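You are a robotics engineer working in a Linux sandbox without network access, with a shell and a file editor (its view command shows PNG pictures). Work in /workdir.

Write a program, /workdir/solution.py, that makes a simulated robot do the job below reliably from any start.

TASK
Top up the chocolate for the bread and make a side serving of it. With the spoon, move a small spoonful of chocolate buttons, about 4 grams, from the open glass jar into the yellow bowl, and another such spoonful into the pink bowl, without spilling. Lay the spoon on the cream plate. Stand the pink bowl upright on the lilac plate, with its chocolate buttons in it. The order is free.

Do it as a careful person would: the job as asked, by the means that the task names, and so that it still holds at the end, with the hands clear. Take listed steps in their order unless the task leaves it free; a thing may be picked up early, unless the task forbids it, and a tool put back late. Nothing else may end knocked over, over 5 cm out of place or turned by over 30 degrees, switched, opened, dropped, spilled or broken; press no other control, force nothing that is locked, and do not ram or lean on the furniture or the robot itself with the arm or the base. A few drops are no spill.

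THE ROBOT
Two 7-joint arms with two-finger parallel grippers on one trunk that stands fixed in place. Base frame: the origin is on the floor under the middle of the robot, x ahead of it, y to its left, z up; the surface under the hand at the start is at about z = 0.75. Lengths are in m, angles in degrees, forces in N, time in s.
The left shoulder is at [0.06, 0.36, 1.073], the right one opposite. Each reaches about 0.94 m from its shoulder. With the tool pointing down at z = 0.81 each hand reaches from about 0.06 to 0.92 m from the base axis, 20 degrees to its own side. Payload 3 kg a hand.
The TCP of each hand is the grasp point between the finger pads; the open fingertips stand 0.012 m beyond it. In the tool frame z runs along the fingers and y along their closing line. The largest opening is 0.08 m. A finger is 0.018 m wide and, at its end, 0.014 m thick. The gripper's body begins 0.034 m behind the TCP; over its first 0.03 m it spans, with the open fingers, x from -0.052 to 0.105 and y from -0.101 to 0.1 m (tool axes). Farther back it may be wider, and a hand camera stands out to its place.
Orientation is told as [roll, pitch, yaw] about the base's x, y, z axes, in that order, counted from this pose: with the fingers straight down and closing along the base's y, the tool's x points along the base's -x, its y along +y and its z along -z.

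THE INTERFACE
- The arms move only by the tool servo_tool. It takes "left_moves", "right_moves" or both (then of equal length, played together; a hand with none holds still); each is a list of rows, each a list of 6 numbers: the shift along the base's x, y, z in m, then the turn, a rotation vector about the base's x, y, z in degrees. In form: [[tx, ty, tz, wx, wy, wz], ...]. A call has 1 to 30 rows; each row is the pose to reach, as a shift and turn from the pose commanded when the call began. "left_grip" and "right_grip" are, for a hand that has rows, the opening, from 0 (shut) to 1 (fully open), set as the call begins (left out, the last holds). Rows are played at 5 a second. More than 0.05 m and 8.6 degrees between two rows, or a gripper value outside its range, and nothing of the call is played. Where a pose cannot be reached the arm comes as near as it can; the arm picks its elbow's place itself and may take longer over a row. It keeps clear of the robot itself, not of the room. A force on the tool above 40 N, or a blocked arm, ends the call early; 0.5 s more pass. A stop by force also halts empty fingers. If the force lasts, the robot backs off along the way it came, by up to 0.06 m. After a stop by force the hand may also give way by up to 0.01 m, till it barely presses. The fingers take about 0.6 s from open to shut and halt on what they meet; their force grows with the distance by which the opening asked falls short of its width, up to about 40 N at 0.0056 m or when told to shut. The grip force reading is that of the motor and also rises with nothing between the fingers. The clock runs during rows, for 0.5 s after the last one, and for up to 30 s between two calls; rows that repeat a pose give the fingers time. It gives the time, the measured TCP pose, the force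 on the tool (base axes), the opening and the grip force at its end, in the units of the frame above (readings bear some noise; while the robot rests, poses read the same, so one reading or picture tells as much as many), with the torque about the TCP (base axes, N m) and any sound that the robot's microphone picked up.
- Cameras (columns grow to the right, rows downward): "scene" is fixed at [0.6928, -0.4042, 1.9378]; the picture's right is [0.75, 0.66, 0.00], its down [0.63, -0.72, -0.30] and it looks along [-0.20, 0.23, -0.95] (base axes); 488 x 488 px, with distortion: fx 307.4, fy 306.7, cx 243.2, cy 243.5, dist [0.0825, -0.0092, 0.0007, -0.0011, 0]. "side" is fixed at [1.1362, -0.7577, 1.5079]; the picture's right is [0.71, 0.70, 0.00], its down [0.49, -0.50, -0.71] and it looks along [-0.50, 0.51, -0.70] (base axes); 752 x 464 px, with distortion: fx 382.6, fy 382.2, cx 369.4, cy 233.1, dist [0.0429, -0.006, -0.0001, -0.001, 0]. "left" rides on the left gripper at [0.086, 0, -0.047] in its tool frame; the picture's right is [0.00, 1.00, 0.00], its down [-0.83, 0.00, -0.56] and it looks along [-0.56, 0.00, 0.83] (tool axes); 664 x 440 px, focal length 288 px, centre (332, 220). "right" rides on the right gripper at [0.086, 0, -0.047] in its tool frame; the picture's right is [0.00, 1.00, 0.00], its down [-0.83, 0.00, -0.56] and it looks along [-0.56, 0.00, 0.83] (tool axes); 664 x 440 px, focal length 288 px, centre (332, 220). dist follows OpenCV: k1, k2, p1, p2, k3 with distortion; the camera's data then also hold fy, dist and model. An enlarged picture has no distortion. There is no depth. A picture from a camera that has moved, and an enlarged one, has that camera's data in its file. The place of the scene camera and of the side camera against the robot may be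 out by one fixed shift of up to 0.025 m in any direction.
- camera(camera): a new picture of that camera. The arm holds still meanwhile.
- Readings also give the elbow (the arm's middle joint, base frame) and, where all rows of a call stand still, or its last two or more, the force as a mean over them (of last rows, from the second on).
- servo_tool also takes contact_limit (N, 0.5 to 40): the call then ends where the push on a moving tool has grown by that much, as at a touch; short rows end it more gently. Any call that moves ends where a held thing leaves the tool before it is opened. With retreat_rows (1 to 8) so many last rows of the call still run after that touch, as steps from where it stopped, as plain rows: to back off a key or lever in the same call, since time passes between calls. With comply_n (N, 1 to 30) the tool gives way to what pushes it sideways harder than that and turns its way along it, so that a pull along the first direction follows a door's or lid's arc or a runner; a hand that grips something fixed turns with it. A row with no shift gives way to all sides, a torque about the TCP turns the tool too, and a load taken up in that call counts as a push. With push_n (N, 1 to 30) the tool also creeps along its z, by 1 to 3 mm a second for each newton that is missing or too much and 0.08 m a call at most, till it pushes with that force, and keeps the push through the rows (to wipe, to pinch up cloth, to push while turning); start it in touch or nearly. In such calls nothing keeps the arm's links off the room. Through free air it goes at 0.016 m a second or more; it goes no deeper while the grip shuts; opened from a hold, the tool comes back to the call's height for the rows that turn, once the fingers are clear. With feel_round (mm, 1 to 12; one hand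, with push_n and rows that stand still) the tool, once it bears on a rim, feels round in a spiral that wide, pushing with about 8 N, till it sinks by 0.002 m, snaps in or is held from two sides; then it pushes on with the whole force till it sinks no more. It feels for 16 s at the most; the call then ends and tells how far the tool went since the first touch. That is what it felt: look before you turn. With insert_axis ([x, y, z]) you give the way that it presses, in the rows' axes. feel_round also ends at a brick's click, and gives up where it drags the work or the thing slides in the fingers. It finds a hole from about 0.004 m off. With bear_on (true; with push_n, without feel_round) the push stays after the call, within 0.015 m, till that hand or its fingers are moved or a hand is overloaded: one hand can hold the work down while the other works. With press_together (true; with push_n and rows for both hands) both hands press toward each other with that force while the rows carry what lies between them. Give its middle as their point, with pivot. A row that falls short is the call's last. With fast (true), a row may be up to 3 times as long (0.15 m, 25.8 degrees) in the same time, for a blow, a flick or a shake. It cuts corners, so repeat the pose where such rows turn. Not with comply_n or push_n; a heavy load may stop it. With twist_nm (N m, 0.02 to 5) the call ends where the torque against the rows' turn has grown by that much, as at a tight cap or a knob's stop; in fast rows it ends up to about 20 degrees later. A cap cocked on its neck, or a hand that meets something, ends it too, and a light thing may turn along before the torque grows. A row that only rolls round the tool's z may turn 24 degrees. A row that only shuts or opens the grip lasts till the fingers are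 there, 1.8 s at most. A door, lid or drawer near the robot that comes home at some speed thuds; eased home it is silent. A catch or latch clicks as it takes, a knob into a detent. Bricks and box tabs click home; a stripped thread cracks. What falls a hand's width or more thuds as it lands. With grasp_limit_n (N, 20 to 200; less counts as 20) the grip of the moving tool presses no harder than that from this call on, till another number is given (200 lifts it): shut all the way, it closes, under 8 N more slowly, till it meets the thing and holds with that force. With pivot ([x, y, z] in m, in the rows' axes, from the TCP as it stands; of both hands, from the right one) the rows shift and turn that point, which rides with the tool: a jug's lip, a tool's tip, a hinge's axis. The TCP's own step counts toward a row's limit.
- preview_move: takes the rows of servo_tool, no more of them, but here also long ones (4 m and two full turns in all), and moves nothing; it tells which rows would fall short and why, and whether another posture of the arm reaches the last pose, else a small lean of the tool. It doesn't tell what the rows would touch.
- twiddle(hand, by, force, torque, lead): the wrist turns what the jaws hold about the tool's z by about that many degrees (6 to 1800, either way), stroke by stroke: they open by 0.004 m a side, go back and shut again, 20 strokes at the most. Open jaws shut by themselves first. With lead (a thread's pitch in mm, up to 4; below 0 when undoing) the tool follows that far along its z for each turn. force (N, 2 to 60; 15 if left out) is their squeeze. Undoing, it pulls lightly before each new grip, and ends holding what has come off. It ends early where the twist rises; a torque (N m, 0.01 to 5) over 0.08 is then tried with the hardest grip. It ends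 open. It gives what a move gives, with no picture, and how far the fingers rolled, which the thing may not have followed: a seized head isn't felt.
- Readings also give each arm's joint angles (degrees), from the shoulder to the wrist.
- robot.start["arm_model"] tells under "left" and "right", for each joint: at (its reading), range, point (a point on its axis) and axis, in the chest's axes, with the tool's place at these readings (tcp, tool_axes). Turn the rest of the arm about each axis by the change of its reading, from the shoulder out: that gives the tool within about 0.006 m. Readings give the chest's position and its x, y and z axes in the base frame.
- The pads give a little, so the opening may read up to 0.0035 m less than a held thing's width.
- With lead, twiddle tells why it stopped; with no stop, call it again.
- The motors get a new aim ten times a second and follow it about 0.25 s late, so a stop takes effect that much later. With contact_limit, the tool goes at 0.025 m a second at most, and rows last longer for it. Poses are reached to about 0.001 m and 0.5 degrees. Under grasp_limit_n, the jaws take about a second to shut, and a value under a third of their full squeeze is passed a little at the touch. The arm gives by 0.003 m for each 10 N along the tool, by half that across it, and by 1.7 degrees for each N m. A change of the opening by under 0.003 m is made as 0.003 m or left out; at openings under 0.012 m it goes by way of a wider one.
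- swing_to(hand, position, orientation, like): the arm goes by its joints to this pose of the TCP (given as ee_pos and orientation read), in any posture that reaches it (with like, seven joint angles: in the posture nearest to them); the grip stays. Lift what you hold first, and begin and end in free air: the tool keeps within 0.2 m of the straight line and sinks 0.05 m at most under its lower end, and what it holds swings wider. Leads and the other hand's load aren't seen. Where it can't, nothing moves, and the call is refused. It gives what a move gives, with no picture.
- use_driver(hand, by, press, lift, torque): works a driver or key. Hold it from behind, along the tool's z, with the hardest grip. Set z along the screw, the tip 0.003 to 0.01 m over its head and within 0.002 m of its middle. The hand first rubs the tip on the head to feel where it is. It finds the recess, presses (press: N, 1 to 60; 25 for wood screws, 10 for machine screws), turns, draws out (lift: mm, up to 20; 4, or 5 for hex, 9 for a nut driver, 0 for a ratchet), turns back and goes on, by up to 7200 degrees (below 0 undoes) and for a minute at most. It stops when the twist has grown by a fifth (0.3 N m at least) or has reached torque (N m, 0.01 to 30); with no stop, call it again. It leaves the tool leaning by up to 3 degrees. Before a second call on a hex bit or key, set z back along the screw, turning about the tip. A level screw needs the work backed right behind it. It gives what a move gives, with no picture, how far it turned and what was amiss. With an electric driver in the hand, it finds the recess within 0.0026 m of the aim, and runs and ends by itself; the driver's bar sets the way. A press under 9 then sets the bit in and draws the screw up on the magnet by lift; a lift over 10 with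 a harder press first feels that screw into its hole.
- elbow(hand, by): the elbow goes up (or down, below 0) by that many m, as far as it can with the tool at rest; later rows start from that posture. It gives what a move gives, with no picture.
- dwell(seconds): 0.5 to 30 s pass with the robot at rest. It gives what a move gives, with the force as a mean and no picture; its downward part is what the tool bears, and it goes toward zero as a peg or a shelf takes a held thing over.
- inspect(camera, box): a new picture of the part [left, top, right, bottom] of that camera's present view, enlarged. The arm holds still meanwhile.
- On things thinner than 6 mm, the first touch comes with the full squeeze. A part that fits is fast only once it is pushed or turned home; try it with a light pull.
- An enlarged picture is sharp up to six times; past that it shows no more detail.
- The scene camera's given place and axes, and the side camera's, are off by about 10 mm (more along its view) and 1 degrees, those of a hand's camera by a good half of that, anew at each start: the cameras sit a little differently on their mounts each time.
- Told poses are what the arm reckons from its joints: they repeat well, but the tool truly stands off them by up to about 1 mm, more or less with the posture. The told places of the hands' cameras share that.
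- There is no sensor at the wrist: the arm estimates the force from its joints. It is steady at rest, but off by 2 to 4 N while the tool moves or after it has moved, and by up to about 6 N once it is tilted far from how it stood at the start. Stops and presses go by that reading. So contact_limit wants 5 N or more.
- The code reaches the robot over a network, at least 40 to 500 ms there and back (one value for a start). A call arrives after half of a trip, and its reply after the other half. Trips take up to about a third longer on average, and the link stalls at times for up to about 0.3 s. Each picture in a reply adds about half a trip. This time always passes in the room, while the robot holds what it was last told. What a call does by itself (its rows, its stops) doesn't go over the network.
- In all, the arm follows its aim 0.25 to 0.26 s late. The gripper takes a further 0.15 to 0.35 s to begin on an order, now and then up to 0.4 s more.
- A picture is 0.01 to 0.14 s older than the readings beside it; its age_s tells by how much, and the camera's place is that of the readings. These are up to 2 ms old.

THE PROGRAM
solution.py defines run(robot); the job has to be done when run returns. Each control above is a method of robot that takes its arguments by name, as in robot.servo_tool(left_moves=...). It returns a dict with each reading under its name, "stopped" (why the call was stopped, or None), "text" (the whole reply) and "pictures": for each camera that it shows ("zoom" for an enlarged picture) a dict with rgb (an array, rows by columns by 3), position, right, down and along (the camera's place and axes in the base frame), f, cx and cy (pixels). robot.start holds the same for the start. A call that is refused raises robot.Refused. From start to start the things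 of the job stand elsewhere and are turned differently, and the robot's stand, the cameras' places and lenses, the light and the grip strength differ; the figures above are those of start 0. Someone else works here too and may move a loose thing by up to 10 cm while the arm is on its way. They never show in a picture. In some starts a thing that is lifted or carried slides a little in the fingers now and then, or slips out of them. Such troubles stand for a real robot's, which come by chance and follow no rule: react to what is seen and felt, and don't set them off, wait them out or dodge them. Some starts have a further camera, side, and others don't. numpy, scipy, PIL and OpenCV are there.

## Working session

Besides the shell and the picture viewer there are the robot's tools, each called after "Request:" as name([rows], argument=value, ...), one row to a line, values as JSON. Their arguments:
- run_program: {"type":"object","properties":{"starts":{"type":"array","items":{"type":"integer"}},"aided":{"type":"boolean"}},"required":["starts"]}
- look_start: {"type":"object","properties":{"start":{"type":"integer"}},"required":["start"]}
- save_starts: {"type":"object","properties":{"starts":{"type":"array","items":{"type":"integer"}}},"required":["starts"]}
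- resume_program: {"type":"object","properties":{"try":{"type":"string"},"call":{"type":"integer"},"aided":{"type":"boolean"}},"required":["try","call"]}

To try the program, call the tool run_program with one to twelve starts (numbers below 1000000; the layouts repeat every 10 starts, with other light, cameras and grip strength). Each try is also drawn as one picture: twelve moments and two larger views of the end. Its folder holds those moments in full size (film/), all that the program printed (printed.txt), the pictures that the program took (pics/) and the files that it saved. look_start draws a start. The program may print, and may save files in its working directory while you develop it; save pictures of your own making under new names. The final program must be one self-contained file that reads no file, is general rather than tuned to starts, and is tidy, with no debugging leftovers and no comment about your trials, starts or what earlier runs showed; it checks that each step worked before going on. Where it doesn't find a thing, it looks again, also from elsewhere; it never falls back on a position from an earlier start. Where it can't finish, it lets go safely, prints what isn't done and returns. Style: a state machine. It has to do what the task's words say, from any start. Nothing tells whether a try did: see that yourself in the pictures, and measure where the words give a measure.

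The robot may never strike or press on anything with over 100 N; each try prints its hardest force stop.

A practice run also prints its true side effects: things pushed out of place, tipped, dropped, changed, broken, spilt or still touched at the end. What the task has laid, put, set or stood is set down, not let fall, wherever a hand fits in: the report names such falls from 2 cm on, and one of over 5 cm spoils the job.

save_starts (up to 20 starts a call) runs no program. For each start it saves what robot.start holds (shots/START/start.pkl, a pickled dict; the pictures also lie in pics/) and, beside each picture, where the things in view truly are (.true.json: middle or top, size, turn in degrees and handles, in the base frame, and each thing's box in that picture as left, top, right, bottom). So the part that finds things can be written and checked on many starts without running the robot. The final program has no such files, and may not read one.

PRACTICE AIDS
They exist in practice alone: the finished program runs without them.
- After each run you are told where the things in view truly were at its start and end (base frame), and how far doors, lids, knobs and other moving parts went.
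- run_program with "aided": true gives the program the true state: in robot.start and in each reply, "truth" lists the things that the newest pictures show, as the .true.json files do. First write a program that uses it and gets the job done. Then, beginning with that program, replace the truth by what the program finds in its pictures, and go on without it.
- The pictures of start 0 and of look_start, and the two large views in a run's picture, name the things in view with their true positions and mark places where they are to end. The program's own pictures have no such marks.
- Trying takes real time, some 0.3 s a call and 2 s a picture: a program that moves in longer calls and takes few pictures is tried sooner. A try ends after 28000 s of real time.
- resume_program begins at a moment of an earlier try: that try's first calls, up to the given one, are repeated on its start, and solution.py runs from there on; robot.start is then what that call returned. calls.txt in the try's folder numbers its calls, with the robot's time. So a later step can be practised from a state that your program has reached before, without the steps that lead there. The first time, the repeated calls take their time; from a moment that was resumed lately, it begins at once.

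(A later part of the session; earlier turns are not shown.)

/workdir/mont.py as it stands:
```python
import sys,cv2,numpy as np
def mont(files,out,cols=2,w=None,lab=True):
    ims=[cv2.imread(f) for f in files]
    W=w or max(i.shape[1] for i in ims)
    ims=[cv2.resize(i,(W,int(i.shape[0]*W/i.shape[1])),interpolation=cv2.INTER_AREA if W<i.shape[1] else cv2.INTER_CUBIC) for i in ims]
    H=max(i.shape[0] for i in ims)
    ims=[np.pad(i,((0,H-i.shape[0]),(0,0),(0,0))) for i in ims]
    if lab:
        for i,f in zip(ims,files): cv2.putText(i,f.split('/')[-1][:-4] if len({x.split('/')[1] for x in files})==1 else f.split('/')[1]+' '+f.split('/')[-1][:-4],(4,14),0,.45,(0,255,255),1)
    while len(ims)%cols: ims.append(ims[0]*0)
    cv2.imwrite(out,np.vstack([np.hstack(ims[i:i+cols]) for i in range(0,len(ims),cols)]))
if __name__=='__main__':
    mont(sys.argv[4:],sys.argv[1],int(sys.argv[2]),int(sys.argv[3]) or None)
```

View /workdir/v/a.png

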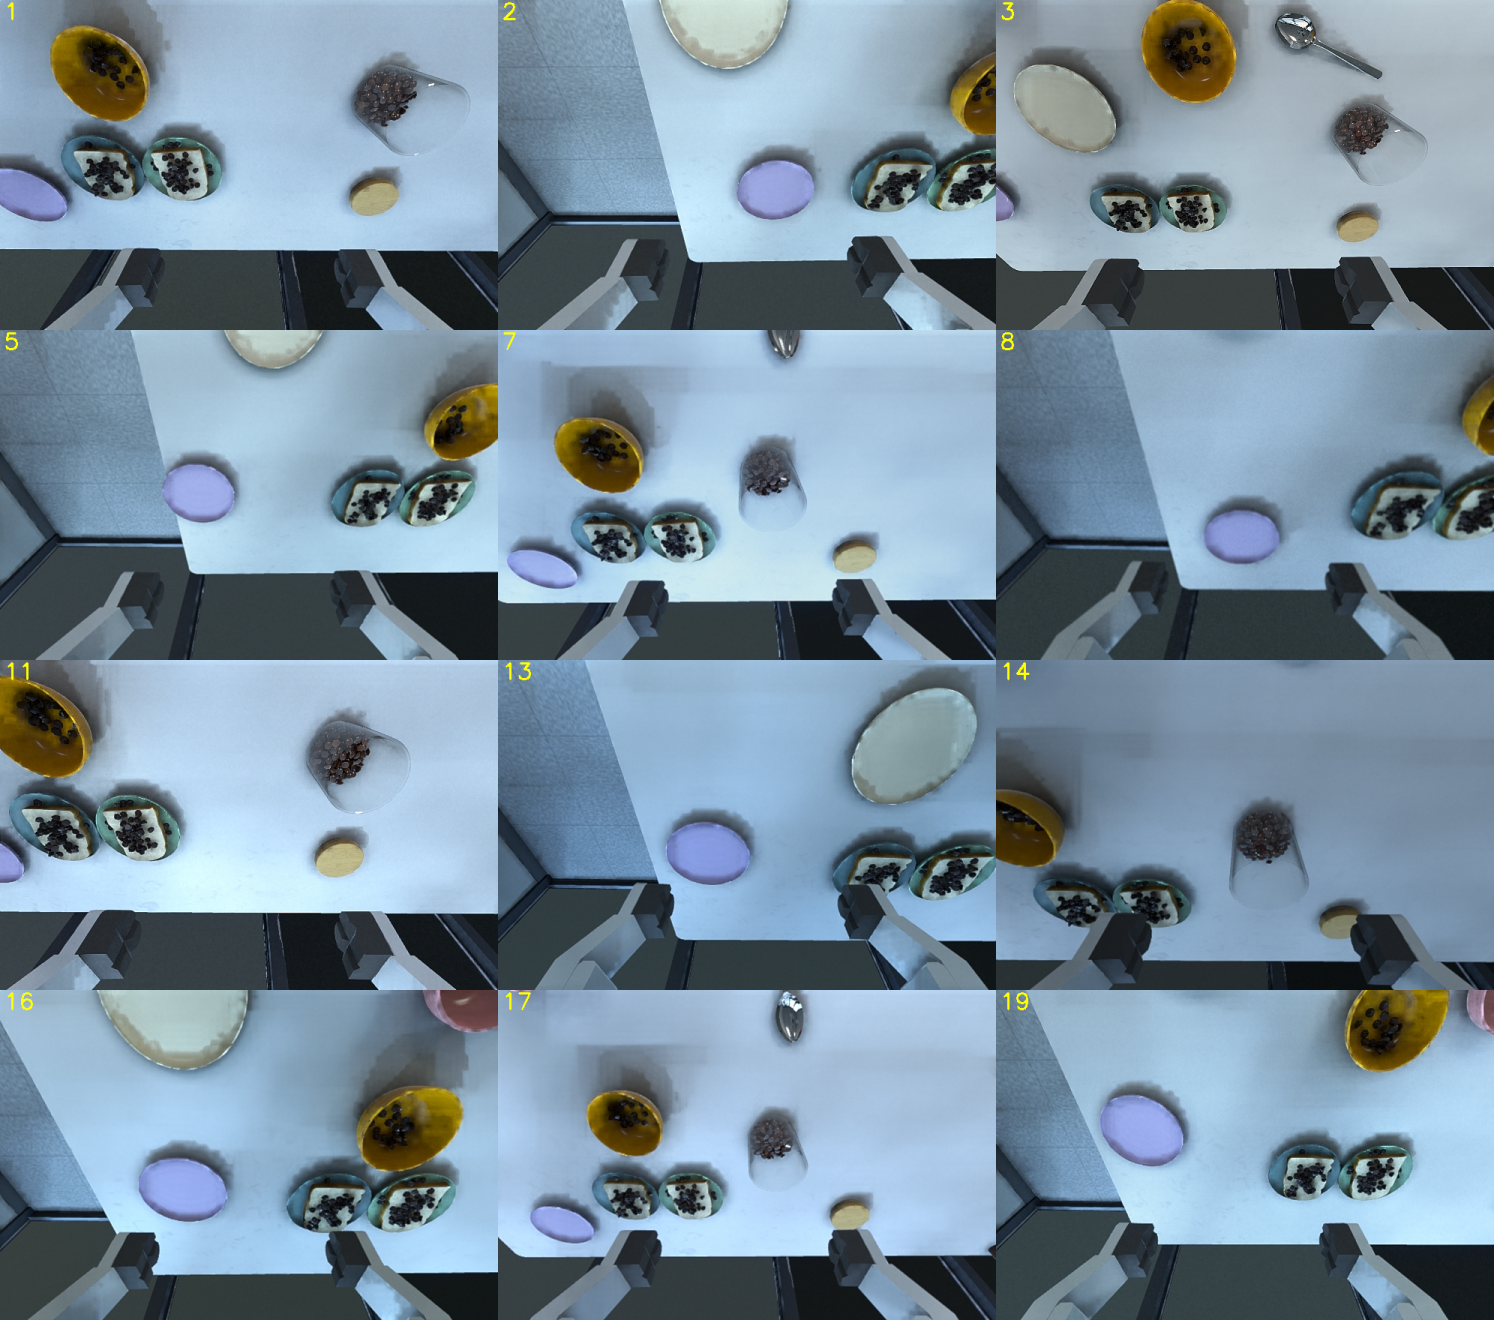

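```bash
cd /workdir; cat > cal0.py <<'E'
import pickle,numpy as np,cv2,json
from scipy.spatial.transform import Rotation as Rot
from scipy.optimize import least_squares
from scipy.ndimage import map_coordinates,gaussian_filter
def load(path):
    d=json.load(open(path+'.json'));d['rgb']=cv2.imread(path+'.png')[:,:,::-1];return d
def proj(p,X,c):
    C=np.c_[p['right'],p['down'],p['along']];C=Rot.from_matrix(C).as_matrix()
    Y=((np.asarray(X)-p['position'])@C-c[:3])@Rot.from_rotvec(c[3:]).as_matrix()
    return Y[...,:2]/Y[...,2:]*p['f']+[p['cx'],p['cy']]
def ray(p,uv,c):
    C=np.c_[p['right'],p['down'],p['along']];C=Rot.from_matrix(C).as_matrix()
    uv=np.asarray(uv,float)
    d=np.concatenate([(uv-[p['cx'],p['cy']])/p['f'],np.ones(uv.shape[:-1]+(1,))],-1)@(C@Rot.from_rotvec(c[3:]).as_matrix()).T
    return p['position']+C@c[:3],d
def onz(p,uv,c,z):
    o,d=ray(p,uv,c);return o+d*((z-o[2])/d[...,2:])
E
cat > t1.py <<'E'
from cal0 import *
v=pickle.load(open('runs/003_start0/views.pkl','rb'))
# feature based calibration of the left camera on start 0, pictures of runs 2 and 3
ims=[v[k] for k in ['jar0_z','jar1_z','jar2_z']]+[load('runs/002_start0/pics/003_zoom')]
W=[v[k] for k in ['jar0','jar1','jar2','jar3']]+[load('runs/002_start0/pics/002_left'),load('runs/002_start0/pics/003_zoom')]
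c=np.zeros(6);x=np.array([.648,.356,.0475,.0445]);Z=.859
th=np.linspace(0,2*np.pi,180,endpoint=False)
for p in W:
    g=gaussian_filter(p['rgb'].astype(float).mean(2),.7)
    rr=np.arange(.036,.058,.0001)
    P=np.stack([x[0]+np.cos(th)[:,None]*rr,x[1]+np.sin(th)[:,None]*rr,np.full((180,len(rr)),Z)],-1)
    uv=proj(p,P,c);p['pol']=map_coordinates(g,[uv[...,1],uv[...,0]],order=1)
cv2.imwrite('v/a.png',cv2.resize(np.hstack([p['pol'] for p in W]),None,fx=1,fy=2))
E
python3 t1.py
```

```text
[ WARN:0@0.531] global loadsave.cpp:1063 imwrite_ Unsupported depth image for selected encoder is fallbacked to CV_8U.
```

View /workdir/v/a.png

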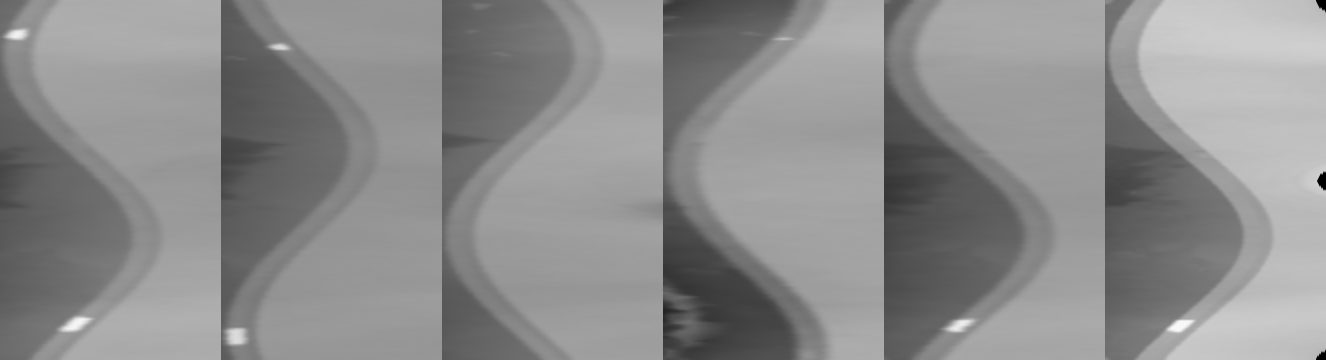

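```bash
mkdir -p /workdir/src; cd /workdir; cat > src/a_head.py <<'E'
import cv2
import numpy as np
from scipy import ndimage
from scipy.optimize import least_squares
from scipy.spatial.transform import Rotation

UP = np.array([0.0, 0.0, 1.0])
TOOL_DOWN = np.diag([-1.0, 1.0, -1.0])
CAMERA_AT = np.array([0.086, 0.0, -0.047])
CAMERA_AXES = np.array([[0.0, -0.829, -0.559], [1.0, 0.0, 0.0], [0.0, -0.559, 0.829]])


def turn(axis, degrees):
    """The matrix of a turn about an axis, given as 'x', 'y', 'z' or as a unit vector."""
    axis = np.eye(3)["xyz".index(axis)] if isinstance(axis, str) else axis
    return cv2.Rodrigues(np.asarray(axis, float) * np.radians(degrees))[0]


def turn_between(first, second):
    """The rotation vector, in degrees and base axes, that takes one set of axes to another."""
    return Rotation.from_matrix(second @ first.T).as_rotvec(degrees=True)


def flat(heading):
    return np.array([np.cos(np.radians(heading)), np.sin(np.radians(heading)), 0.0])


def bearing(vector):
    return float(np.degrees(np.arctan2(vector[1], vector[0])))


def wrap(degrees):
    return (degrees + 180.0) % 360.0 - 180.0


def pose(position, axes=None):
    frame = np.eye(4)
    frame[:3, 3] = position
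    if axes is not None:
        frame[:3, :3] = axes
    return frame


def place(frame, points):
    return np.asarray(points, float) @ frame[:3, :3].T + frame[:3, 3]


def shifted(frame, by):
    return pose(frame[:3, 3] + by, frame[:3, :3])


def between(first, second, step=0.03, angle=6.0):
    """Evenly spaced poses that lead from the first pose (left out) to the second."""
    shift = second[:3, 3] - first[:3, 3]
    spin = np.radians(turn_between(first[:3, :3], second[:3, :3]))
    count = max(1, int(np.ceil(max(np.linalg.norm(shift) / step, np.degrees(np.linalg.norm(spin)) / angle))))
    return [pose(first[:3, 3] + shift * k / count, cv2.Rodrigues(spin * k / count)[0] @ first[:3, :3])
            for k in range(1, count + 1)]


def camera_pose(target, distance, heading, dip, roll=0.0):
    """The tool pose whose camera looks at the target along a heading, dip degrees below level."""
    along = turn("z", heading) @ turn("y", dip)[:, 0]
    right = turn(along, roll) @ flat(heading + 90)
    axes = Rotation.from_matrix(np.c_[right, np.cross(along, right), along] @ CAMERA_AXES.T).as_matrix()
    return pose(np.asarray(target) - along * distance - axes @ CAMERA_AT, axes)
E
cat > src/b_kin.py <<'E'


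class Chain:
    """The kinematics of one arm, for choosing postures and checking ways beforehand."""

    def __init__(self, model, chest):
        self.zero = np.array(model["at"], float)
        self.low, self.high = np.array(model["range"], float).T
        self.points = np.array(model["point"], float) + chest
        self.axes = np.array(model["axis"], float)
        self.axes /= np.linalg.norm(self.axes, axis=1)[:, None]
        self.tool = pose(np.array(model["tcp"]) + chest,
                         Rotation.from_matrix(np.array(model["tool_axes"]).T).as_matrix())
        self.shoulder = self.points[0]
        self.easy = (self.low + self.high) / 2
        self.easy[1] = 15.0

    def forward(self, joints):
        """The tool's pose, and each joint's point and axis."""
        spin, shift = np.eye(3), np.zeros(3)
        points, axes = np.empty((7, 3)), np.empty((7, 3))
        for k, angle in enumerate(np.radians(joints - self.zero)):
            points[k], axes[k] = spin @ self.points[k] + shift, spin @ self.axes[k]
            spin = spin @ cv2.Rodrigues(self.axes[k] * angle)[0]
            shift = points[k] - spin @ self.points[k]
        return pose(shift, spin) @ self.tool, points, axes

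    def solve(self, goal, joints, relax=0.0, rounds=40):
        """Joint angles near the given ones that reach the goal, or None; relax eases the posture."""
        joints = np.array(joints, float)
        for k in range(rounds):
            tool, points, axes = self.forward(joints)
            error = np.r_[goal[:3, 3] - tool[:3, 3], 0.3 * cv2.Rodrigues(goal[:3, :3] @ tool[:3, :3].T)[0].ravel()]
            easing = relax if k < rounds - 10 else 0.0
            if np.linalg.norm(error) < 3e-4 and not easing:
                return joints
            jacobian = np.r_[np.cross(axes, tool[:3, 3] - points).T, 0.3 * axes.T]
            inverse = jacobian.T @ np.linalg.inv(jacobian @ jacobian.T + 1e-4 * np.eye(6))
            step = inverse @ error
            if easing:
                off = (joints - self.easy) / (self.high - self.low) * 2
                pull = -(0.3 * off * [1, 0, 3, 0, 1, 1, 1] + off ** 7)
                step += easing * (pull - inverse @ (jacobian @ pull))
            step = np.degrees(step)
            joints = np.clip(joints + step * min(1.0, 20.0 / max(np.abs(step).max(), 1e-9)), self.low, self.high)
        return None

    def room(self, joints):
        """Degrees left to the nearest joint limit, or to the stretched elbow."""
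        return float(min((joints - self.low).min(), (self.high - joints).min(), joints[3] - 32.0))

    def posture(self, goal):
        """The easiest elbow-up posture at the goal, or None."""
        azimuth = bearing(goal[:3, 3] - self.shoulder)
        yaw = bearing(goal[:3, 1]) - 90 - azimuth
        sense = np.sign(self.axes[0, 2]), np.sign(self.forward(self.easy)[2][6] @ -self.forward(self.easy)[0][:3, 2])
        best = None
        for wrist in (wrap(sense[1] * yaw - self.easy[6]) + self.easy[6], self.easy[6] - 100, self.easy[6] + 100):
            seed = np.clip([sense[0] * azimuth, 15, 0, 115, 0, 70, wrist], self.low + 5, self.high - 5)
            joints = self.solve(goal, seed, relax=0.5)
            if joints is not None and self.forward(joints)[1][3, 2] > self.shoulder[2] + 0.08:
                if best is None or self.room(joints) > self.room(best) + 3:
                    best = joints
                if self.room(best) > 25:
                    break
        return best

    def follow(self, joints, way):
        """The last posture and the least room on a way that is followed from the given posture."""
        least = self.room(joints)
        for goal in way:
            joints = self.solve(goal, joints, rounds=12)
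            if joints is None:
                return None, -1.0
            least = min(least, self.room(joints))
        return joints, least
E
cat > src/c_view.py <<'E'


class View:
    """A picture and its camera; mount is the camera's shift and turn against its told place."""

    def __init__(self, picture, mount=None):
        self.rgb = np.ascontiguousarray(picture["rgb"]).astype(np.uint8)
        self.told_at = np.array(picture["position"], float)
        self.told_axes = Rotation.from_matrix(np.c_[picture["right"], picture["down"], picture["along"]]).as_matrix()
        self.focal = np.array([picture["f"], picture.get("fy", picture["f"])], float)
        self.middle = np.array([picture["cx"], picture["cy"]], float)
        if np.any(picture.get("dist", 0.0)):
            lens = np.array([[self.focal[0], 0, self.middle[0]], [0, self.focal[1], self.middle[1]], [0, 0, 1]])
            self.rgb = cv2.undistort(self.rgb, lens, np.array(picture["dist"], float))
        self.size = np.array(self.rgb.shape[1::-1])
        self.mount(np.zeros(6) if mount is None else mount)

    def mount(self, offset):
        self.at = self.told_at + self.told_axes @ offset[:3]
        self.axes = self.told_axes @ cv2.Rodrigues(np.array(offset[3:], float))[0]

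    def project(self, points):
        local = (np.asarray(points, float) - self.at) @ self.axes
        return local[..., :2] / np.maximum(local[..., 2:], 1e-3) * self.focal + self.middle

    def rays(self, pixels):
        plane = (np.asarray(pixels, float) - self.middle) / self.focal
        return np.concatenate([plane, np.ones(plane.shape[:-1] + (1,))], -1) @ self.axes.T

    def at_height(self, pixels, z):
        rays = self.rays(pixels)
        return self.at + rays * (z - self.at[2]) / rays[..., 2:]

    def shows(self, pixels, border=2):
        return np.all((pixels >= border) & (pixels <= self.size - 1 - border), axis=-1)

    def sample(self, image, points):
        """The image's values where the points (a 2-d array of them) are seen, and which are in it."""
        pixels = self.project(points).astype(np.float32)
        values = cv2.remap(image, pixels[..., 0], pixels[..., 1], cv2.INTER_LINEAR, borderMode=cv2.BORDER_REPLICATE)
        return values, self.shows(pixels)

    def metres_per_pixel(self, point):
        return float((np.asarray(point) - self.at) @ self.axes[:, 2] / self.focal[0])
E
cat > dev.py <<'E'
import glob,json,pickle,sys
src=''.join(open(f).read() for f in sorted(glob.glob('/workdir/src/[a-y]_*.py')))
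exec(compile(src,'allsrc','exec'))
def loadpic(path):
    d=json.load(open(path+'.json'));d['rgb']=cv2.imread(path+'.png')[:,:,::-1];return d
def start(s): return pickle.load(open(f'/workdir/shots/{s}/start.pkl','rb'))
def truth(s):
    T={}
    for t in json.load(open(f'/workdir/shots/{s}/pics/000_scene.true.json'))['things']:
        n=t['name']
        if n=='plate': n='lilac' if 'cream' in T else 'cream'
        n={'glass jar':'jar','yellow bowl':'yellow','pink bowl':'pink'}.get(n,n)
        if 'chip' not in n: T.setdefault(n,t)
    return T
def save(name,rgb): cv2.imwrite('/workdir/v/'+name+'.png',np.clip(rgb,0,255).astype(np.uint8)[...,::-1] if rgb.ndim==3 else np.clip(rgb,0,255).astype(np.uint8))
def grid(ims,cols):
    H=max(i.shape[0] for i in ims);W=max(i.shape[1] for i in ims)
    ims=[np.pad(i if i.ndim==3 else np.dstack([i]*3),((0,H-i.shape[0]),(0,W-i.shape[1]),(0,0))) for i in ims]
    while len(ims)%cols: ims.append(ims[0]*0)
    return np.vstack([np.hstack(ims[i:i+cols]) for i in range(0,len(ims),cols)])
np.set_printoptions(precision=4,suppress=True,linewidth=160)
E
cat > t1.py <<'E'
from dev import *
v=pickle.load(open('runs/003_start0/views.pkl','rb'))
W=[View(p) for p in [v[k] for k in ['jar0','jar1','jar2','jar3']]+[loadpic('runs/002_start0/pics/002_left'),loadpic('runs/002_start0/pics/003_zoom')]]
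th=np.linspace(0,2*np.pi,120,endpoint=False);U=np.c_[np.cos(th),np.sin(th),0*th]
def trace(w,c,r0,r1,ch):
    rr=np.arange(r0,r1,.0001)
    P=np.array(c)+U[:,None]*rr[None,:,None]
    g,ok=w.sample(cv2.GaussianBlur(ch(w.rgb.astype(np.float32)),(0,0),.7),P)
    d=ndimage.gaussian_filter1d(g,2,axis=1,order=1);k=d.argmax(1);ok=ok.all(1)
    return w.project(P[np.arange(120),k])[ok],U[ok]
obs=[]
for w in W:
    px,_=trace(w,[.648,.356,.859],.034,.056,lambda a:a.mean(2));obs.append((w,px,0))
s0=View(start(0)['pictures']['left'])
for w in [s0,View(v['sp1']),View(v['sp2']),View(v['sp0']),View(v['scale'])]:
    px,u=trace(w,[.664,-.089,.798],.045,.078,lambda a:a[...,2]/(a.sum(2)+9))
    vv=w.at-[.664,-.089,.798]
    px=px[(u@vv)/vv[2]<.3]; print(len(px))
    if len(px)>20: obs.append((w,px,1))
def res(x):
    out=[]
    for w,px,k in obs:
        w.mount(x[:6]);P=w.at_height(px,[.859,.798][k])
        out.append((np.linalg.norm(P[:,:2]-[x[6:8],x[8:10]][k],axis=1)-[x[10],.06][k])*1000)
    out.append((x[6:10]-[.648,.356,.664,-.089])*5000);out.append(x[3:6]*100)
    return np.concatenate(out)
r=least_squares(res,np.r_[np.zeros(6),.648,.356,.664,-.089,.0445],loss='cauchy',f_scale=.5)
print(r.x,np.degrees(r.x[3:6]),np.median(abs(r.fun)))
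np.save('mount0L.npy',r.x[:6])
# spoon: resample on the level plane and on the upright middle plane
m=r.x[:6];a=flat(92);b=flat(182);c=np.array([.529,.21,.75])
s=np.arange(-.105,.105,.00015);t=np.arange(-.025,.025,.00015);h=np.arange(.035,-.012,-.00015)
ims=[]
for p in [v['sp1_z'],loadpic('runs/002_start0/pics/011_zoom')]:
    w=View(p,m);ims.append(w.sample(w.rgb,c+[0,0,.011]+s[None,:,None]*a+t[:,None,None]*b)[0])
for p in [v['sp3_z'],loadpic('runs/002_start0/pics/015_zoom')]:
    w=View(p,m);im=w.sample(w.rgb,c+s[None,:,None]*a+h[:,None,None]*UP)[0]
    for z in np.arange(0,.0201,.005): im[int((.035-z)/.00015),::4]=[255,0,0]
    ims.append(im)
for im in ims:
    for q in np.arange(-.1,.101,.01): im[::4,int((q+.105)/.00015)]=[255,255,0] if abs(q)>.001 else [0,255,0]
save('a',np.vstack(ims))
E
python3 t1.py
```

```text
71
0
0
0
0
[ 0.0055  0.0031 -0.0046 -0.0047 -0.0004  0.0108  0.648   0.3558  0.6588 -0.089   0.0442] [-0.2681 -0.0249  0.6179] 0.1451207738765066
```

View /workdir/v/a.png

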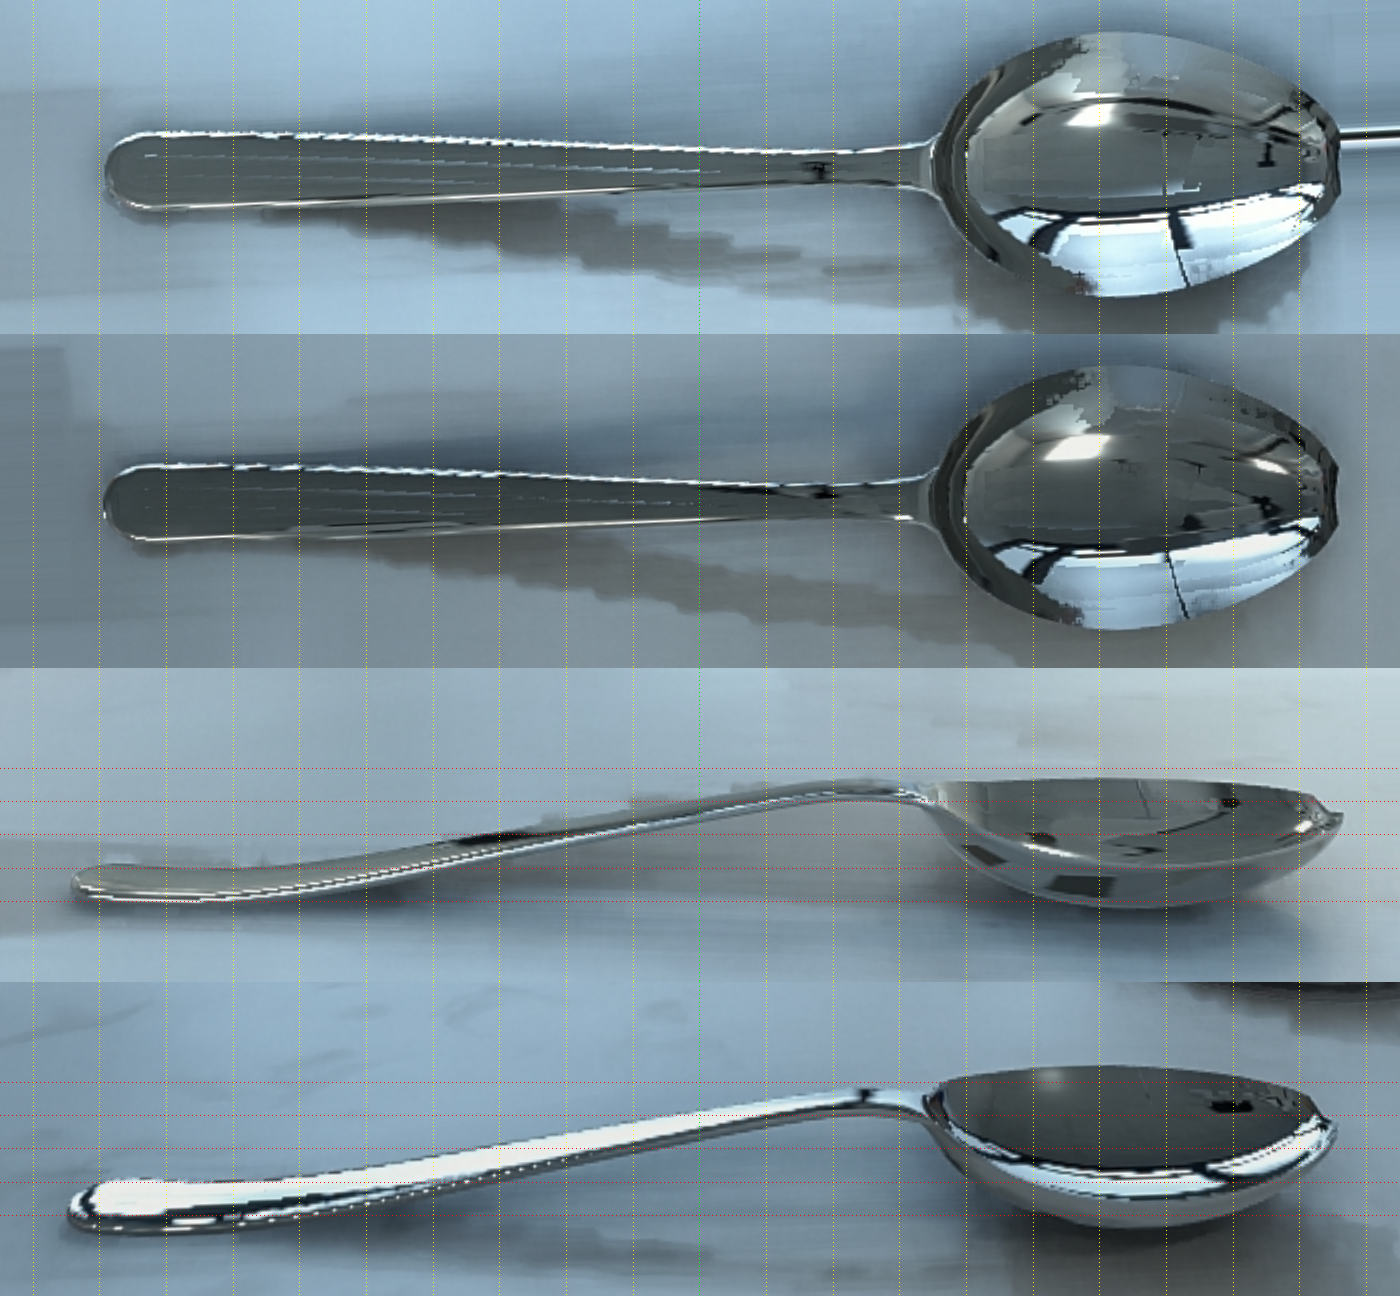

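```bash
cd /workdir; cat > src/d_arm.py <<'E'


class Arm:
    """One arm: its readings, its moves and its camera."""

    def __init__(self, rig, side):
        self.rig, self.robot, self.side = rig, rig.robot, side
        self.chain = Chain(self.robot.start["arm_model"][side], np.array(self.robot.start["chest position"]))
        self.mount = np.zeros(6)

    @property
    def pose(self):
        reading = self.rig.reading
        axes = Rotation.from_euler("xyz", reading[self.side + "_orientation"], degrees=True).as_matrix()
        return pose(reading[self.side + "_ee_pos"], axes @ TOOL_DOWN)

    @property
    def joints(self):
        return np.array(self.rig.reading[self.side + "_joint angles"], float)

    @property
    def gap(self):
        return float(self.rig.reading[self.side + "_finger_gap"])

    def rows(self, way):
        now = self.pose
        return [np.r_[goal[:3, 3] - now[:3, 3], turn_between(now[:3, :3], goal[:3, :3])].tolist() for goal in way]

    def play(self, way, opening=None, **options):
        """Go through the poses, a row each; tells why it was stopped, or None."""
        if opening is not None:
            options[self.side + "_grip"] = float(np.clip(opening / 0.08, 0, 1))
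        calls = int(np.ceil(len(way) / 30))
        for part in np.array_split(np.arange(len(way)), calls):
            options[self.side + "_moves"] = self.rows([way[k] for k in part])
            stopped = self.rig.note(self.robot.servo_tool(**options))["stopped"]
            if stopped:
                return stopped
        return None

    def move(self, goal, step=0.04, angle=7.0, **options):
        return self.play(between(self.pose, goal, step, angle), **options)

    def grip(self, opening, **options):
        self.play([self.pose] * 4, opening, **options)

    def swing(self, goal, joints):
        angles = Rotation.from_matrix(goal[:3, :3] @ TOOL_DOWN).as_euler("xyz", degrees=True)
        return self.rig.note(self.robot.swing_to(hand=self.side, position=goal[:3, 3].tolist(),
                                                 orientation=angles.tolist(), like=joints.tolist()))["stopped"]

    def look(self, box=None):
        """A picture from the hand's camera, or an enlarged one of the box."""
        if box is None:
            return View(self.robot.camera(camera=self.side)["pictures"][self.side], self.mount)
        return View(self.robot.inspect(camera=self.side, box=[int(v) for v in box])["pictures"]["zoom"], self.mount)


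class Rig:
    """The robot and its newest readings."""

    def __init__(self, robot):
        self.robot, self.reading = robot, dict(robot.start)
        self.left, self.right = Arm(self, "left"), Arm(self, "right")

    def note(self, reply):
        self.reading.update(reply)
        return reply
E
cat > build.sh <<'E'
#!/bin/bash
# build.sh [experiment file]
cd /workdir; cat src/[a-y]_*.py ${1:-src/z_run.py} > solution.py; python3 -m py_compile solution.py
E
chmod +x build.sh; mkdir -p exp; cat > exp/common.py <<'E'

import pickle
np.set_printoptions(precision=4,suppress=True,linewidth=160)
def things(tr):
    T={}
    for t in tr:
        n=t['name']
        if n=='plate': n='lilac' if 'cream' in T else 'cream'
        n={'glass jar':'jar','yellow bowl':'yellow','pink bowl':'pink'}.get(n,n)
        if 'chip' not in n: T.setdefault(n,t)
    return T
def xswing(A,goal):
    q=A.chain.posture(goal)
    if q is None: print('no posture',goal[:3,3]);return False
    try: A.swing(goal,q)
    except A.robot.Refused as e: print('refused',e);return False
    return True
def xzoom(A,pt,half=(83,55)):
    P=A.pose;C=P[:3,:3]@CAMERA_AXES;l=(np.array(pt)-place(P,CAMERA_AT))@C;u=l[:2]/l[2]*288+[332,220]
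    u=np.clip(u,half,np.array([664,440])-half)
    return A.look([u[0]-half[0],u[1]-half[1],u[0]+half[0],u[1]+half[1]])
TIP=np.array([.095,0,.012])
def spoon_at(tip,heading,pitch,roll=0):
    R=turn('z',heading)@turn('y',pitch)@turn('x',roll)
    return pose(np.array(tip)-R@TIP,R)
HS=np.array([-94.5,-85,-75,-65,-55,-45,-35,-25,-15,-5,5,15,25,35,42,50,65])/1000
HZ=np.array([1,.4,.5,1.3,2.4,4,5.8,7.6,9.5,11.6,13.6,15.3,16,14,7,2.5,0])/1000
def min_pitch(u,h,margin=.004):
    for ph in np.arange(0,90,.25):
        c,s=np.cos(np.radians(ph)),np.sin(np.radians(ph))
        ss=np.linspace(-.0945,.065,80);a=ss-.095;b=np.interp(ss,HS,HZ)-.012
        U=u+a*c+b*s;H=h-a*s+b*c
        d=np.hypot(np.maximum(U+.0438,0),np.maximum(H-.109,0))
        if d.min()>margin: return ph
    return 90
E
cat > exp/e1.py <<'E'
def run(robot):
    rig=Rig(robot);L,R=rig.left,rig.right;T=things(robot.start['truth'])
    J=np.array(T['jar']['centre']);J[2]=.75
    sp=np.array(T['spoon']['centre']);yaw=T['spoon']['yaw'];S=pose([sp[0],sp[1],.75],turn('z',yaw))
    G=S@pose([-.06,0,.012],TOOL_DOWN)
    xswing(L,shifted(G,[0,0,.15]));print(L.joints,rig.reading['clock'])
    L.move(shifted(G,[0,0,.01]),opening=.035)
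    print(L.move(shifted(G,[0,0,-.006]),step=.002,contact_limit=6),L.pose[:3,3],rig.reading['left_ft_force'])
    z=L.pose[2,3]
    L.move(shifted(L.pose,[0,0,.0015]));print(L.pose[:3,3],rig.reading['left_ft_force'])
    L.grip(0);L.grip(0);print(L.gap,rig.reading['left_grasp_force'],L.pose[:3,3])
    hold=np.linalg.inv(S)@L.pose
    L.move(shifted(L.pose,[0,0,.15]),step=.02);print(L.gap)
    hd=-90;f=flat(hd)
    at=lambda u,h,ph: spoon_at(J+f*u+UP*h,hd,ph)@hold
    L.move(at(.03,.16,0));print(L.joints)
    xswing(R,camera_pose(J+[0,0,.085],.26,20,25)if 0 else camera_pose(J+[0,0,.085],.27,40,25));print(R.joints)
    def snap(n,pt=None,half=(150,100)):
        xzoom(R,J+[0,0,.085] if pt is None else pt,half);print(n,L.gap,rig.reading['left_ft_force'],L.joints)
    snap('level',J+[0,.05,.15])
    L.move(at(-.005,.13,72));L.move(at(-.005,.045,72));snap('in')
    L.move(at(-.005,.018,72),step=.003);snap('dug')
    way=[at(u,h,min_pitch(u,h)+1) for u,h in zip(np.linspace(-.003,.038,16),np.linspace(.018,.02,16))]
    print(min_pitch(-.003,.018),min_pitch(.038,.02))
    L.play(way[:8]);snap('half');L.play(way[8:]);snap('wall')
    way=[at(.039,h,max(min_pitch(.039,h)+1,0)) for h in np.linspace(.022,.125,30)]
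    L.play(way[:8]);snap('up1');L.play(way[8:16]);snap('up2');L.play(way[16:]);
    L.move(at(.03,.16,0),step=.005,angle=2);snap('out',J+[0,.05,.15])
    xswing(R,camera_pose(J+[0,0,.16],.2,90,55));xzoom(R,J+[0,0,.16],(66,44))
    L.look()
    print(rig.reading['clock'])
E
cat exp/common.py exp/e1.py > exp/_.py; ./build.sh exp/_.py
```

```text
(no output)
```

Request:
run_program(starts=[7], aided=true)

```text
start 7: the program crashed; ended at 26 s after 16 calls; force stops 1, the hardest at 40 N; side effects: spoon is still touched; picture: runs/004_start7/film.png
truly, at the start (base frame, m): spoon middle [0.416, 0.23, 0.759], turned 18.0 degrees; glass jar middle [0.678, 0.238, 0.804], turned 34.0 degrees; yellow bowl middle [0.632, -0.018, 0.775], turned -44.0 degrees; pink bowl middle [0.388, -0.086, 0.775], turned 39.0 degrees; plate middle [0.452, -0.317, 0.759], turned 123.0 degrees; plate middle [0.935, -0.288, 0.759], turned -3.0 degrees; chocolate chip middle [0.628, -0.053, 0.773], turned 21.0 degrees; chocolate chip middle [0.614, -0.052, 0.767], turned -81.0 degrees; chocolate chip middle [0.626, -0.043, 0.769], turned 112.0 degrees; chocolate chip middle [0.618, -0.045, 0.764], turned 28.0 degrees; chocolate chip middle [0.636, -0.05, 0.759], turned -123.0 degrees; chocolate chip middle [0.607, 0.001, 0.76], turned 13.0 degrees; chocolate chip middle [0.649, -0.046, 0.76], turned 25.0 degrees; chocolate chip middle [0.629, -0.04, 0.759], turned -84.0 degrees; chocolate chip middle [0.612, -0.039, 0.76], turned -139.0 degrees; chocolate chip middle [0.641, -0.041, 0.762], turned -158.0 degrees
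truly, at the end (base frame, m): spoon middle [0.678, 0.298, 0.928], turned -88.0 degrees; glass jar middle [0.678, 0.239, 0.804], turned 34.0 degrees; yellow bowl middle [0.632, -0.018, 0.775], turned -44.0 degrees; pink bowl middle [0.388, -0.086, 0.775], turned 39.0 degrees; plate middle [0.452, -0.317, 0.759], turned 123.0 degrees; plate middle [0.935, -0.288, 0.759], turned -3.0 degrees; chocolate chip middle [0.607, 0.001, 0.76], turned 13.0 degrees; chocolate chip middle [0.627, 0.0, 0.759], turned -44.0 degrees; chocolate chip middle [0.644, -0.005, 0.759], turned -103.0 degrees; chocolate chip middle [0.61, -0.019, 0.76], turned 21.0 degrees; chocolate chip middle [0.628, -0.02, 0.759], turned -132.0 degrees; chocolate chip middle [0.605, -0.03, 0.76], turned -4.0 degrees; chocolate chip middle [0.641, -0.018, 0.759], turned -47.0 degrees; chocolate chip middle [0.626, -0.043, 0.769], turned 112.0 degrees; chocolate chip middle [0.633, -0.033, 0.759], turned 14.0 degrees; chocolate chip middle [0.612, -0.039, 0.76], turned -139.0 degrees
[ 13.4 -20.6  15.4 167.3   9.7  33.1  37.7] 2.2
stopped in row 7 (left hand): the force on the tool passed its limit at 40 N (the readings are from after the stop); the commanded pose is now the measured one [0.3588 0.211  0.7621] [-0.3, 0.8, 1.6]
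[0.3588 0.2109 0.7635] [-0.9, 1.1, 1.6]
0.0109 28.8 [0.3588 0.2109 0.7634]
0.0109
[ -7.9  23.3   7.9 111.8  -3.9  45.3 -87.5]
[ 48.5  26.7  -4.1 111.8  -5.4  10.6  10.6]
level 0.0109 [-1.3, -0.5, 0.2] [ -8.   23.2   8.  111.9  -3.9  45.3 -88. ]
in 0.0109 [1.3, 2.3, 0.3] [-17.3  32.6  42.3  98.  -64.   91.1 -45.5]
dug 0.0109 [1.4, 2.3, 0.2] [-17.3  32.6  42.3  98.  -64.   91.1 -45.5]
68.5 51.5
Traceback (most recent call last):
  File "solution.py", line 314, in run
    L.play(way[:8]);snap('half');L.play(way[8:]);snap('wall')
    ~~~~~~^^^^^^^^^
  File "solution.py", line 222, in play
    stopped = self.rig.note(self.robot.servo_tool(**options))["stopped"]
                            ~~~~~~~~~~~~~~~~~~~~~^^^^^^^^^^^
Refused: row 1 steps farther than a row can; nothing moved
```

```bash
cd /workdir; cat > last.sh <<'E'
#!/bin/bash
# montage of the zoom pictures of the newest run
cd /workdir; D=$(ls -d runs/* | tail -1); python3 mont.py v/a.png ${1:-3} ${2:-500} $(ls $D/pics/*_${3:-zoom}.png)
E
chmod +x last.sh; ./last.sh 3 600
```

```text
(no output)
```

View /workdir/v/a.png

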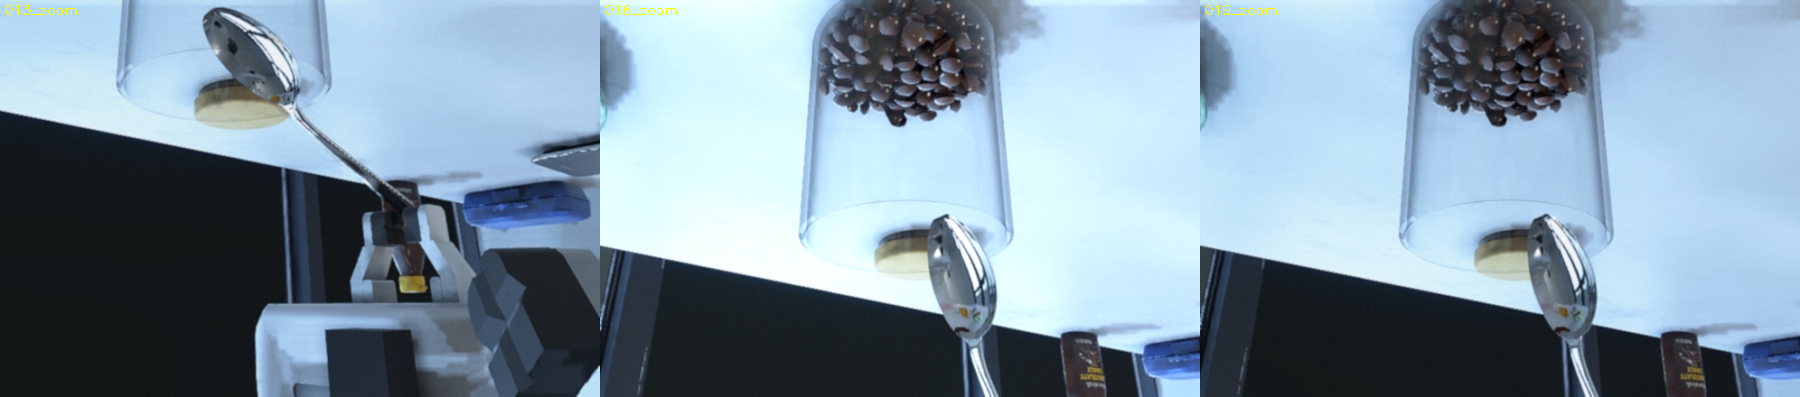

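```bash
cd /workdir; cat >> exp/common.py <<'E'
def tell(rig,n):
    t=rig.reading['text'];x=[l for l in t.split('\n') if not l.startswith(('left_','right_','chest','clock','left joints','right joints'))]
    print(n,rig.left.gap,rig.reading['left_ft_force'],rig.left.joints,' | '.join(x)[:300])
E
cat > exp/e1.py <<'E'
def run(robot):
    rig=Rig(robot);L,R=rig.left,rig.right;T=things(robot.start['truth'])
    J=np.array(T['jar']['centre']);J[2]=.75
    sp=np.array(T['spoon']['centre']);yaw=T['spoon']['yaw'];S=pose([sp[0],sp[1],.75],turn('z',yaw))
    G=S@pose([-.035,0,.0128],TOOL_DOWN)
    xswing(L,shifted(G,[0,0,.15]))
    L.move(shifted(G,[0,0,.01]),opening=.035)
    L.move(G,step=.003);print(L.pose[:3,3])
    L.grip(0);L.grip(0);tell(rig,'grip')
    hold=np.linalg.inv(S)@L.pose
    L.move(shifted(L.pose,[0,0,.15]),step=.02)
    hd=-20;f=flat(hd)
    at=lambda u,h,ph: spoon_at(J+f*u+UP*h,hd,ph)@hold
    L.move(at(.03,.16,0))
    xswing(R,camera_pose(J+[0,0,.085],.3,70,22));print(R.joints)
    def snap(n,pt=None,half=(135,90)):
        tell(rig,n);xzoom(R,J+[0,0,.08] if pt is None else pt,half)
    snap('level',J+[0,0,.15])
    L.move(at(-.005,.13,74));tell(rig,'over');L.move(at(-.005,.045,74));snap('in')
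    L.move(at(-.005,.018,74),step=.003);snap('dug')
    way=[at(u,h,min_pitch(u,h)+4) for u,h in zip(np.linspace(-.003,.038,16),np.linspace(.018,.02,16))]
    L.play(way[:8]);snap('half');L.play(way[8:]);snap('wall')
    way=[at(.039,h,max(min_pitch(.039,h,.012),0)) for h in np.linspace(.022,.125,30)]
    L.play(way[:8]);snap('up1');L.play(way[8:16]);snap('up2');L.play(way[16:]);
    L.move(at(.03,.16,0),step=.005,angle=2);snap('out',J+[0,0,.15])
    xswing(R,camera_pose(J+[0,0,.16],.22,90,55));xzoom(R,J+[0,0,.16],(66,44))
    print(rig.reading['clock'])
E
cat > ex.sh <<'E'
#!/bin/bash
cd /workdir; cat exp/common.py exp/$1.py > exp/_.py; ./build.sh exp/_.py; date
E
chmod +x ex.sh; ./ex.sh e1
```

```text
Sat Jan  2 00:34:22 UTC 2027
```

Request:
run_program(starts=[2], aided=true)

```text
start 2: the program ran to its end; ended at 37 s after 27 calls; force stops 0; side effects: spilled 5 ml or g; spoon is still touched; something was spilt; picture: runs/005_start2/film.png
truly, at the start (base frame, m): spoon middle [0.381, 0.19, 0.759], turned -61.0 degrees; glass jar middle [0.535, 0.208, 0.804], turned 140.0 degrees; yellow bowl middle [0.556, -0.064, 0.775], turned -90.0 degrees; pink bowl middle [0.395, -0.054, 0.775], turned -11.0 degrees; plate middle [0.453, -0.443, 0.759], turned -93.0 degrees; plate middle [0.752, -0.362, 0.759], turned -119.0 degrees; chocolate chip middle [0.706, 0.028, 0.777], turned 117.0 degrees; chocolate chip middle [0.722, 0.036, 0.777], turned 97.0 degrees; chocolate chip middle [0.69, 0.023, 0.777], turned -166.0 degrees; chocolate chip middle [0.701, 0.021, 0.779], turned -147.0 degrees; chocolate chip middle [0.713, 0.018, 0.777], turned 141.0 degrees; chocolate chip middle [0.723, 0.017, 0.779], turned 137.0 degrees;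 chocolate chip middle [0.723, 0.061, 0.765], turned 127.0 degrees; chocolate chip middle [0.703, 0.006, 0.777], turned 18.0 degrees; chocolate chip middle [0.719, 0.009, 0.777], turned -77.0 degrees; chocolate chip middle [0.74, 0.061, 0.765], turned -63.0 degrees
truly, at the end (base frame, m): spoon middle [0.474, 0.23, 0.904], turned -20.0 degrees; glass jar middle [0.535, 0.208, 0.804], turned 140.0 degrees; yellow bowl middle [0.556, -0.064, 0.775], turned -90.0 degrees; pink bowl middle [0.395, -0.054, 0.775], turned -11.0 degrees; plate middle [0.453, -0.443, 0.759], turned -93.0 degrees; plate middle [0.752, -0.362, 0.759], turned -119.0 degrees; chocolate chip middle [0.552, -0.033, 0.76], turned -33.0 degrees; chocolate chip middle [0.565, -0.047, 0.759], turned -90.0 degrees; chocolate chip middle [0.562, -0.069, 0.759], turned -94.0 degrees; chocolate chip middle [0.574, -0.063, 0.759], turned -149.0 degrees; chocolate chip middle [0.555, -0.085, 0.759], turned -128.0 degrees; chocolate chip middle [0.675, 0.008, 0.766], turned 155.0 degrees; chocolate chip middle [0.675, -0.003, 0.766], turned -94.0 degrees; chocolate chip middle [0.69, 0.023, 0.777], turned -166.0 degrees; chocolate chip middle [0.68, -0.013, 0.768], turned 57.0 degrees; chocolate chip middle [0.692, -0.003, 0.777], turned 84.0 degrees
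[0.3644 0.2207 0.7629]
grip 0.0096 [-0.9, -0.6, -1.4] [ 21.9  16.    0.8 164.4  -6.3  -0.5 -32. ] 
[ 29.4   8.   18.1 135.   61.4  11.6 -81.2]
level 0.0096 [0.5, -0.2, -2.7] [  5.9  -8.7  11.9 156.1   2.6  32.1  -4.6] 
over 0.0096 [-0.3, 1.0, -1.9] [  9.8  38.5  11.1  82.4  -4.3 133.4   3.2] 
in 0.0096 [-0.4, 2.1, -0.1] [ 10.2  45.5  10.3  83.7  -5.2 125.4   3.6] 
dug 0.0096 [0.7, 1.6, 1.1] [ 10.5  48.1  10.2  83.4  -5.9 123.    3.4] 
half 0.0096 [0.1, 1.1, -0.2] [  9.2  41.   10.8  92.7  -5.6 110.6   2.9] 
wall 0.0096 [0.4, 1.2, -0.3] [  8.5  36.8  11.1  98.5  -5.8 100.8   3.1] 
up1 0.0096 [0.2, 1.2, -2.1] [  7.   24.9  11.9 113.2  -5.3  86.5   2.4] 
up2 0.0096 [0.5, 1.1, -1.1] [  5.2  12.1  12.5 130.2  -3.5  66.8   0. ] 
out 0.0096 [-0.3, 0.1, -2.6] [  5.4  -8.7  12.2 156.1   4.2  32.1  -5.9] 
refused it found no way there; nothing moved
36.7
```

```bash
cd /workdir; ./last.sh 3 600
```

```text
(no output)
```

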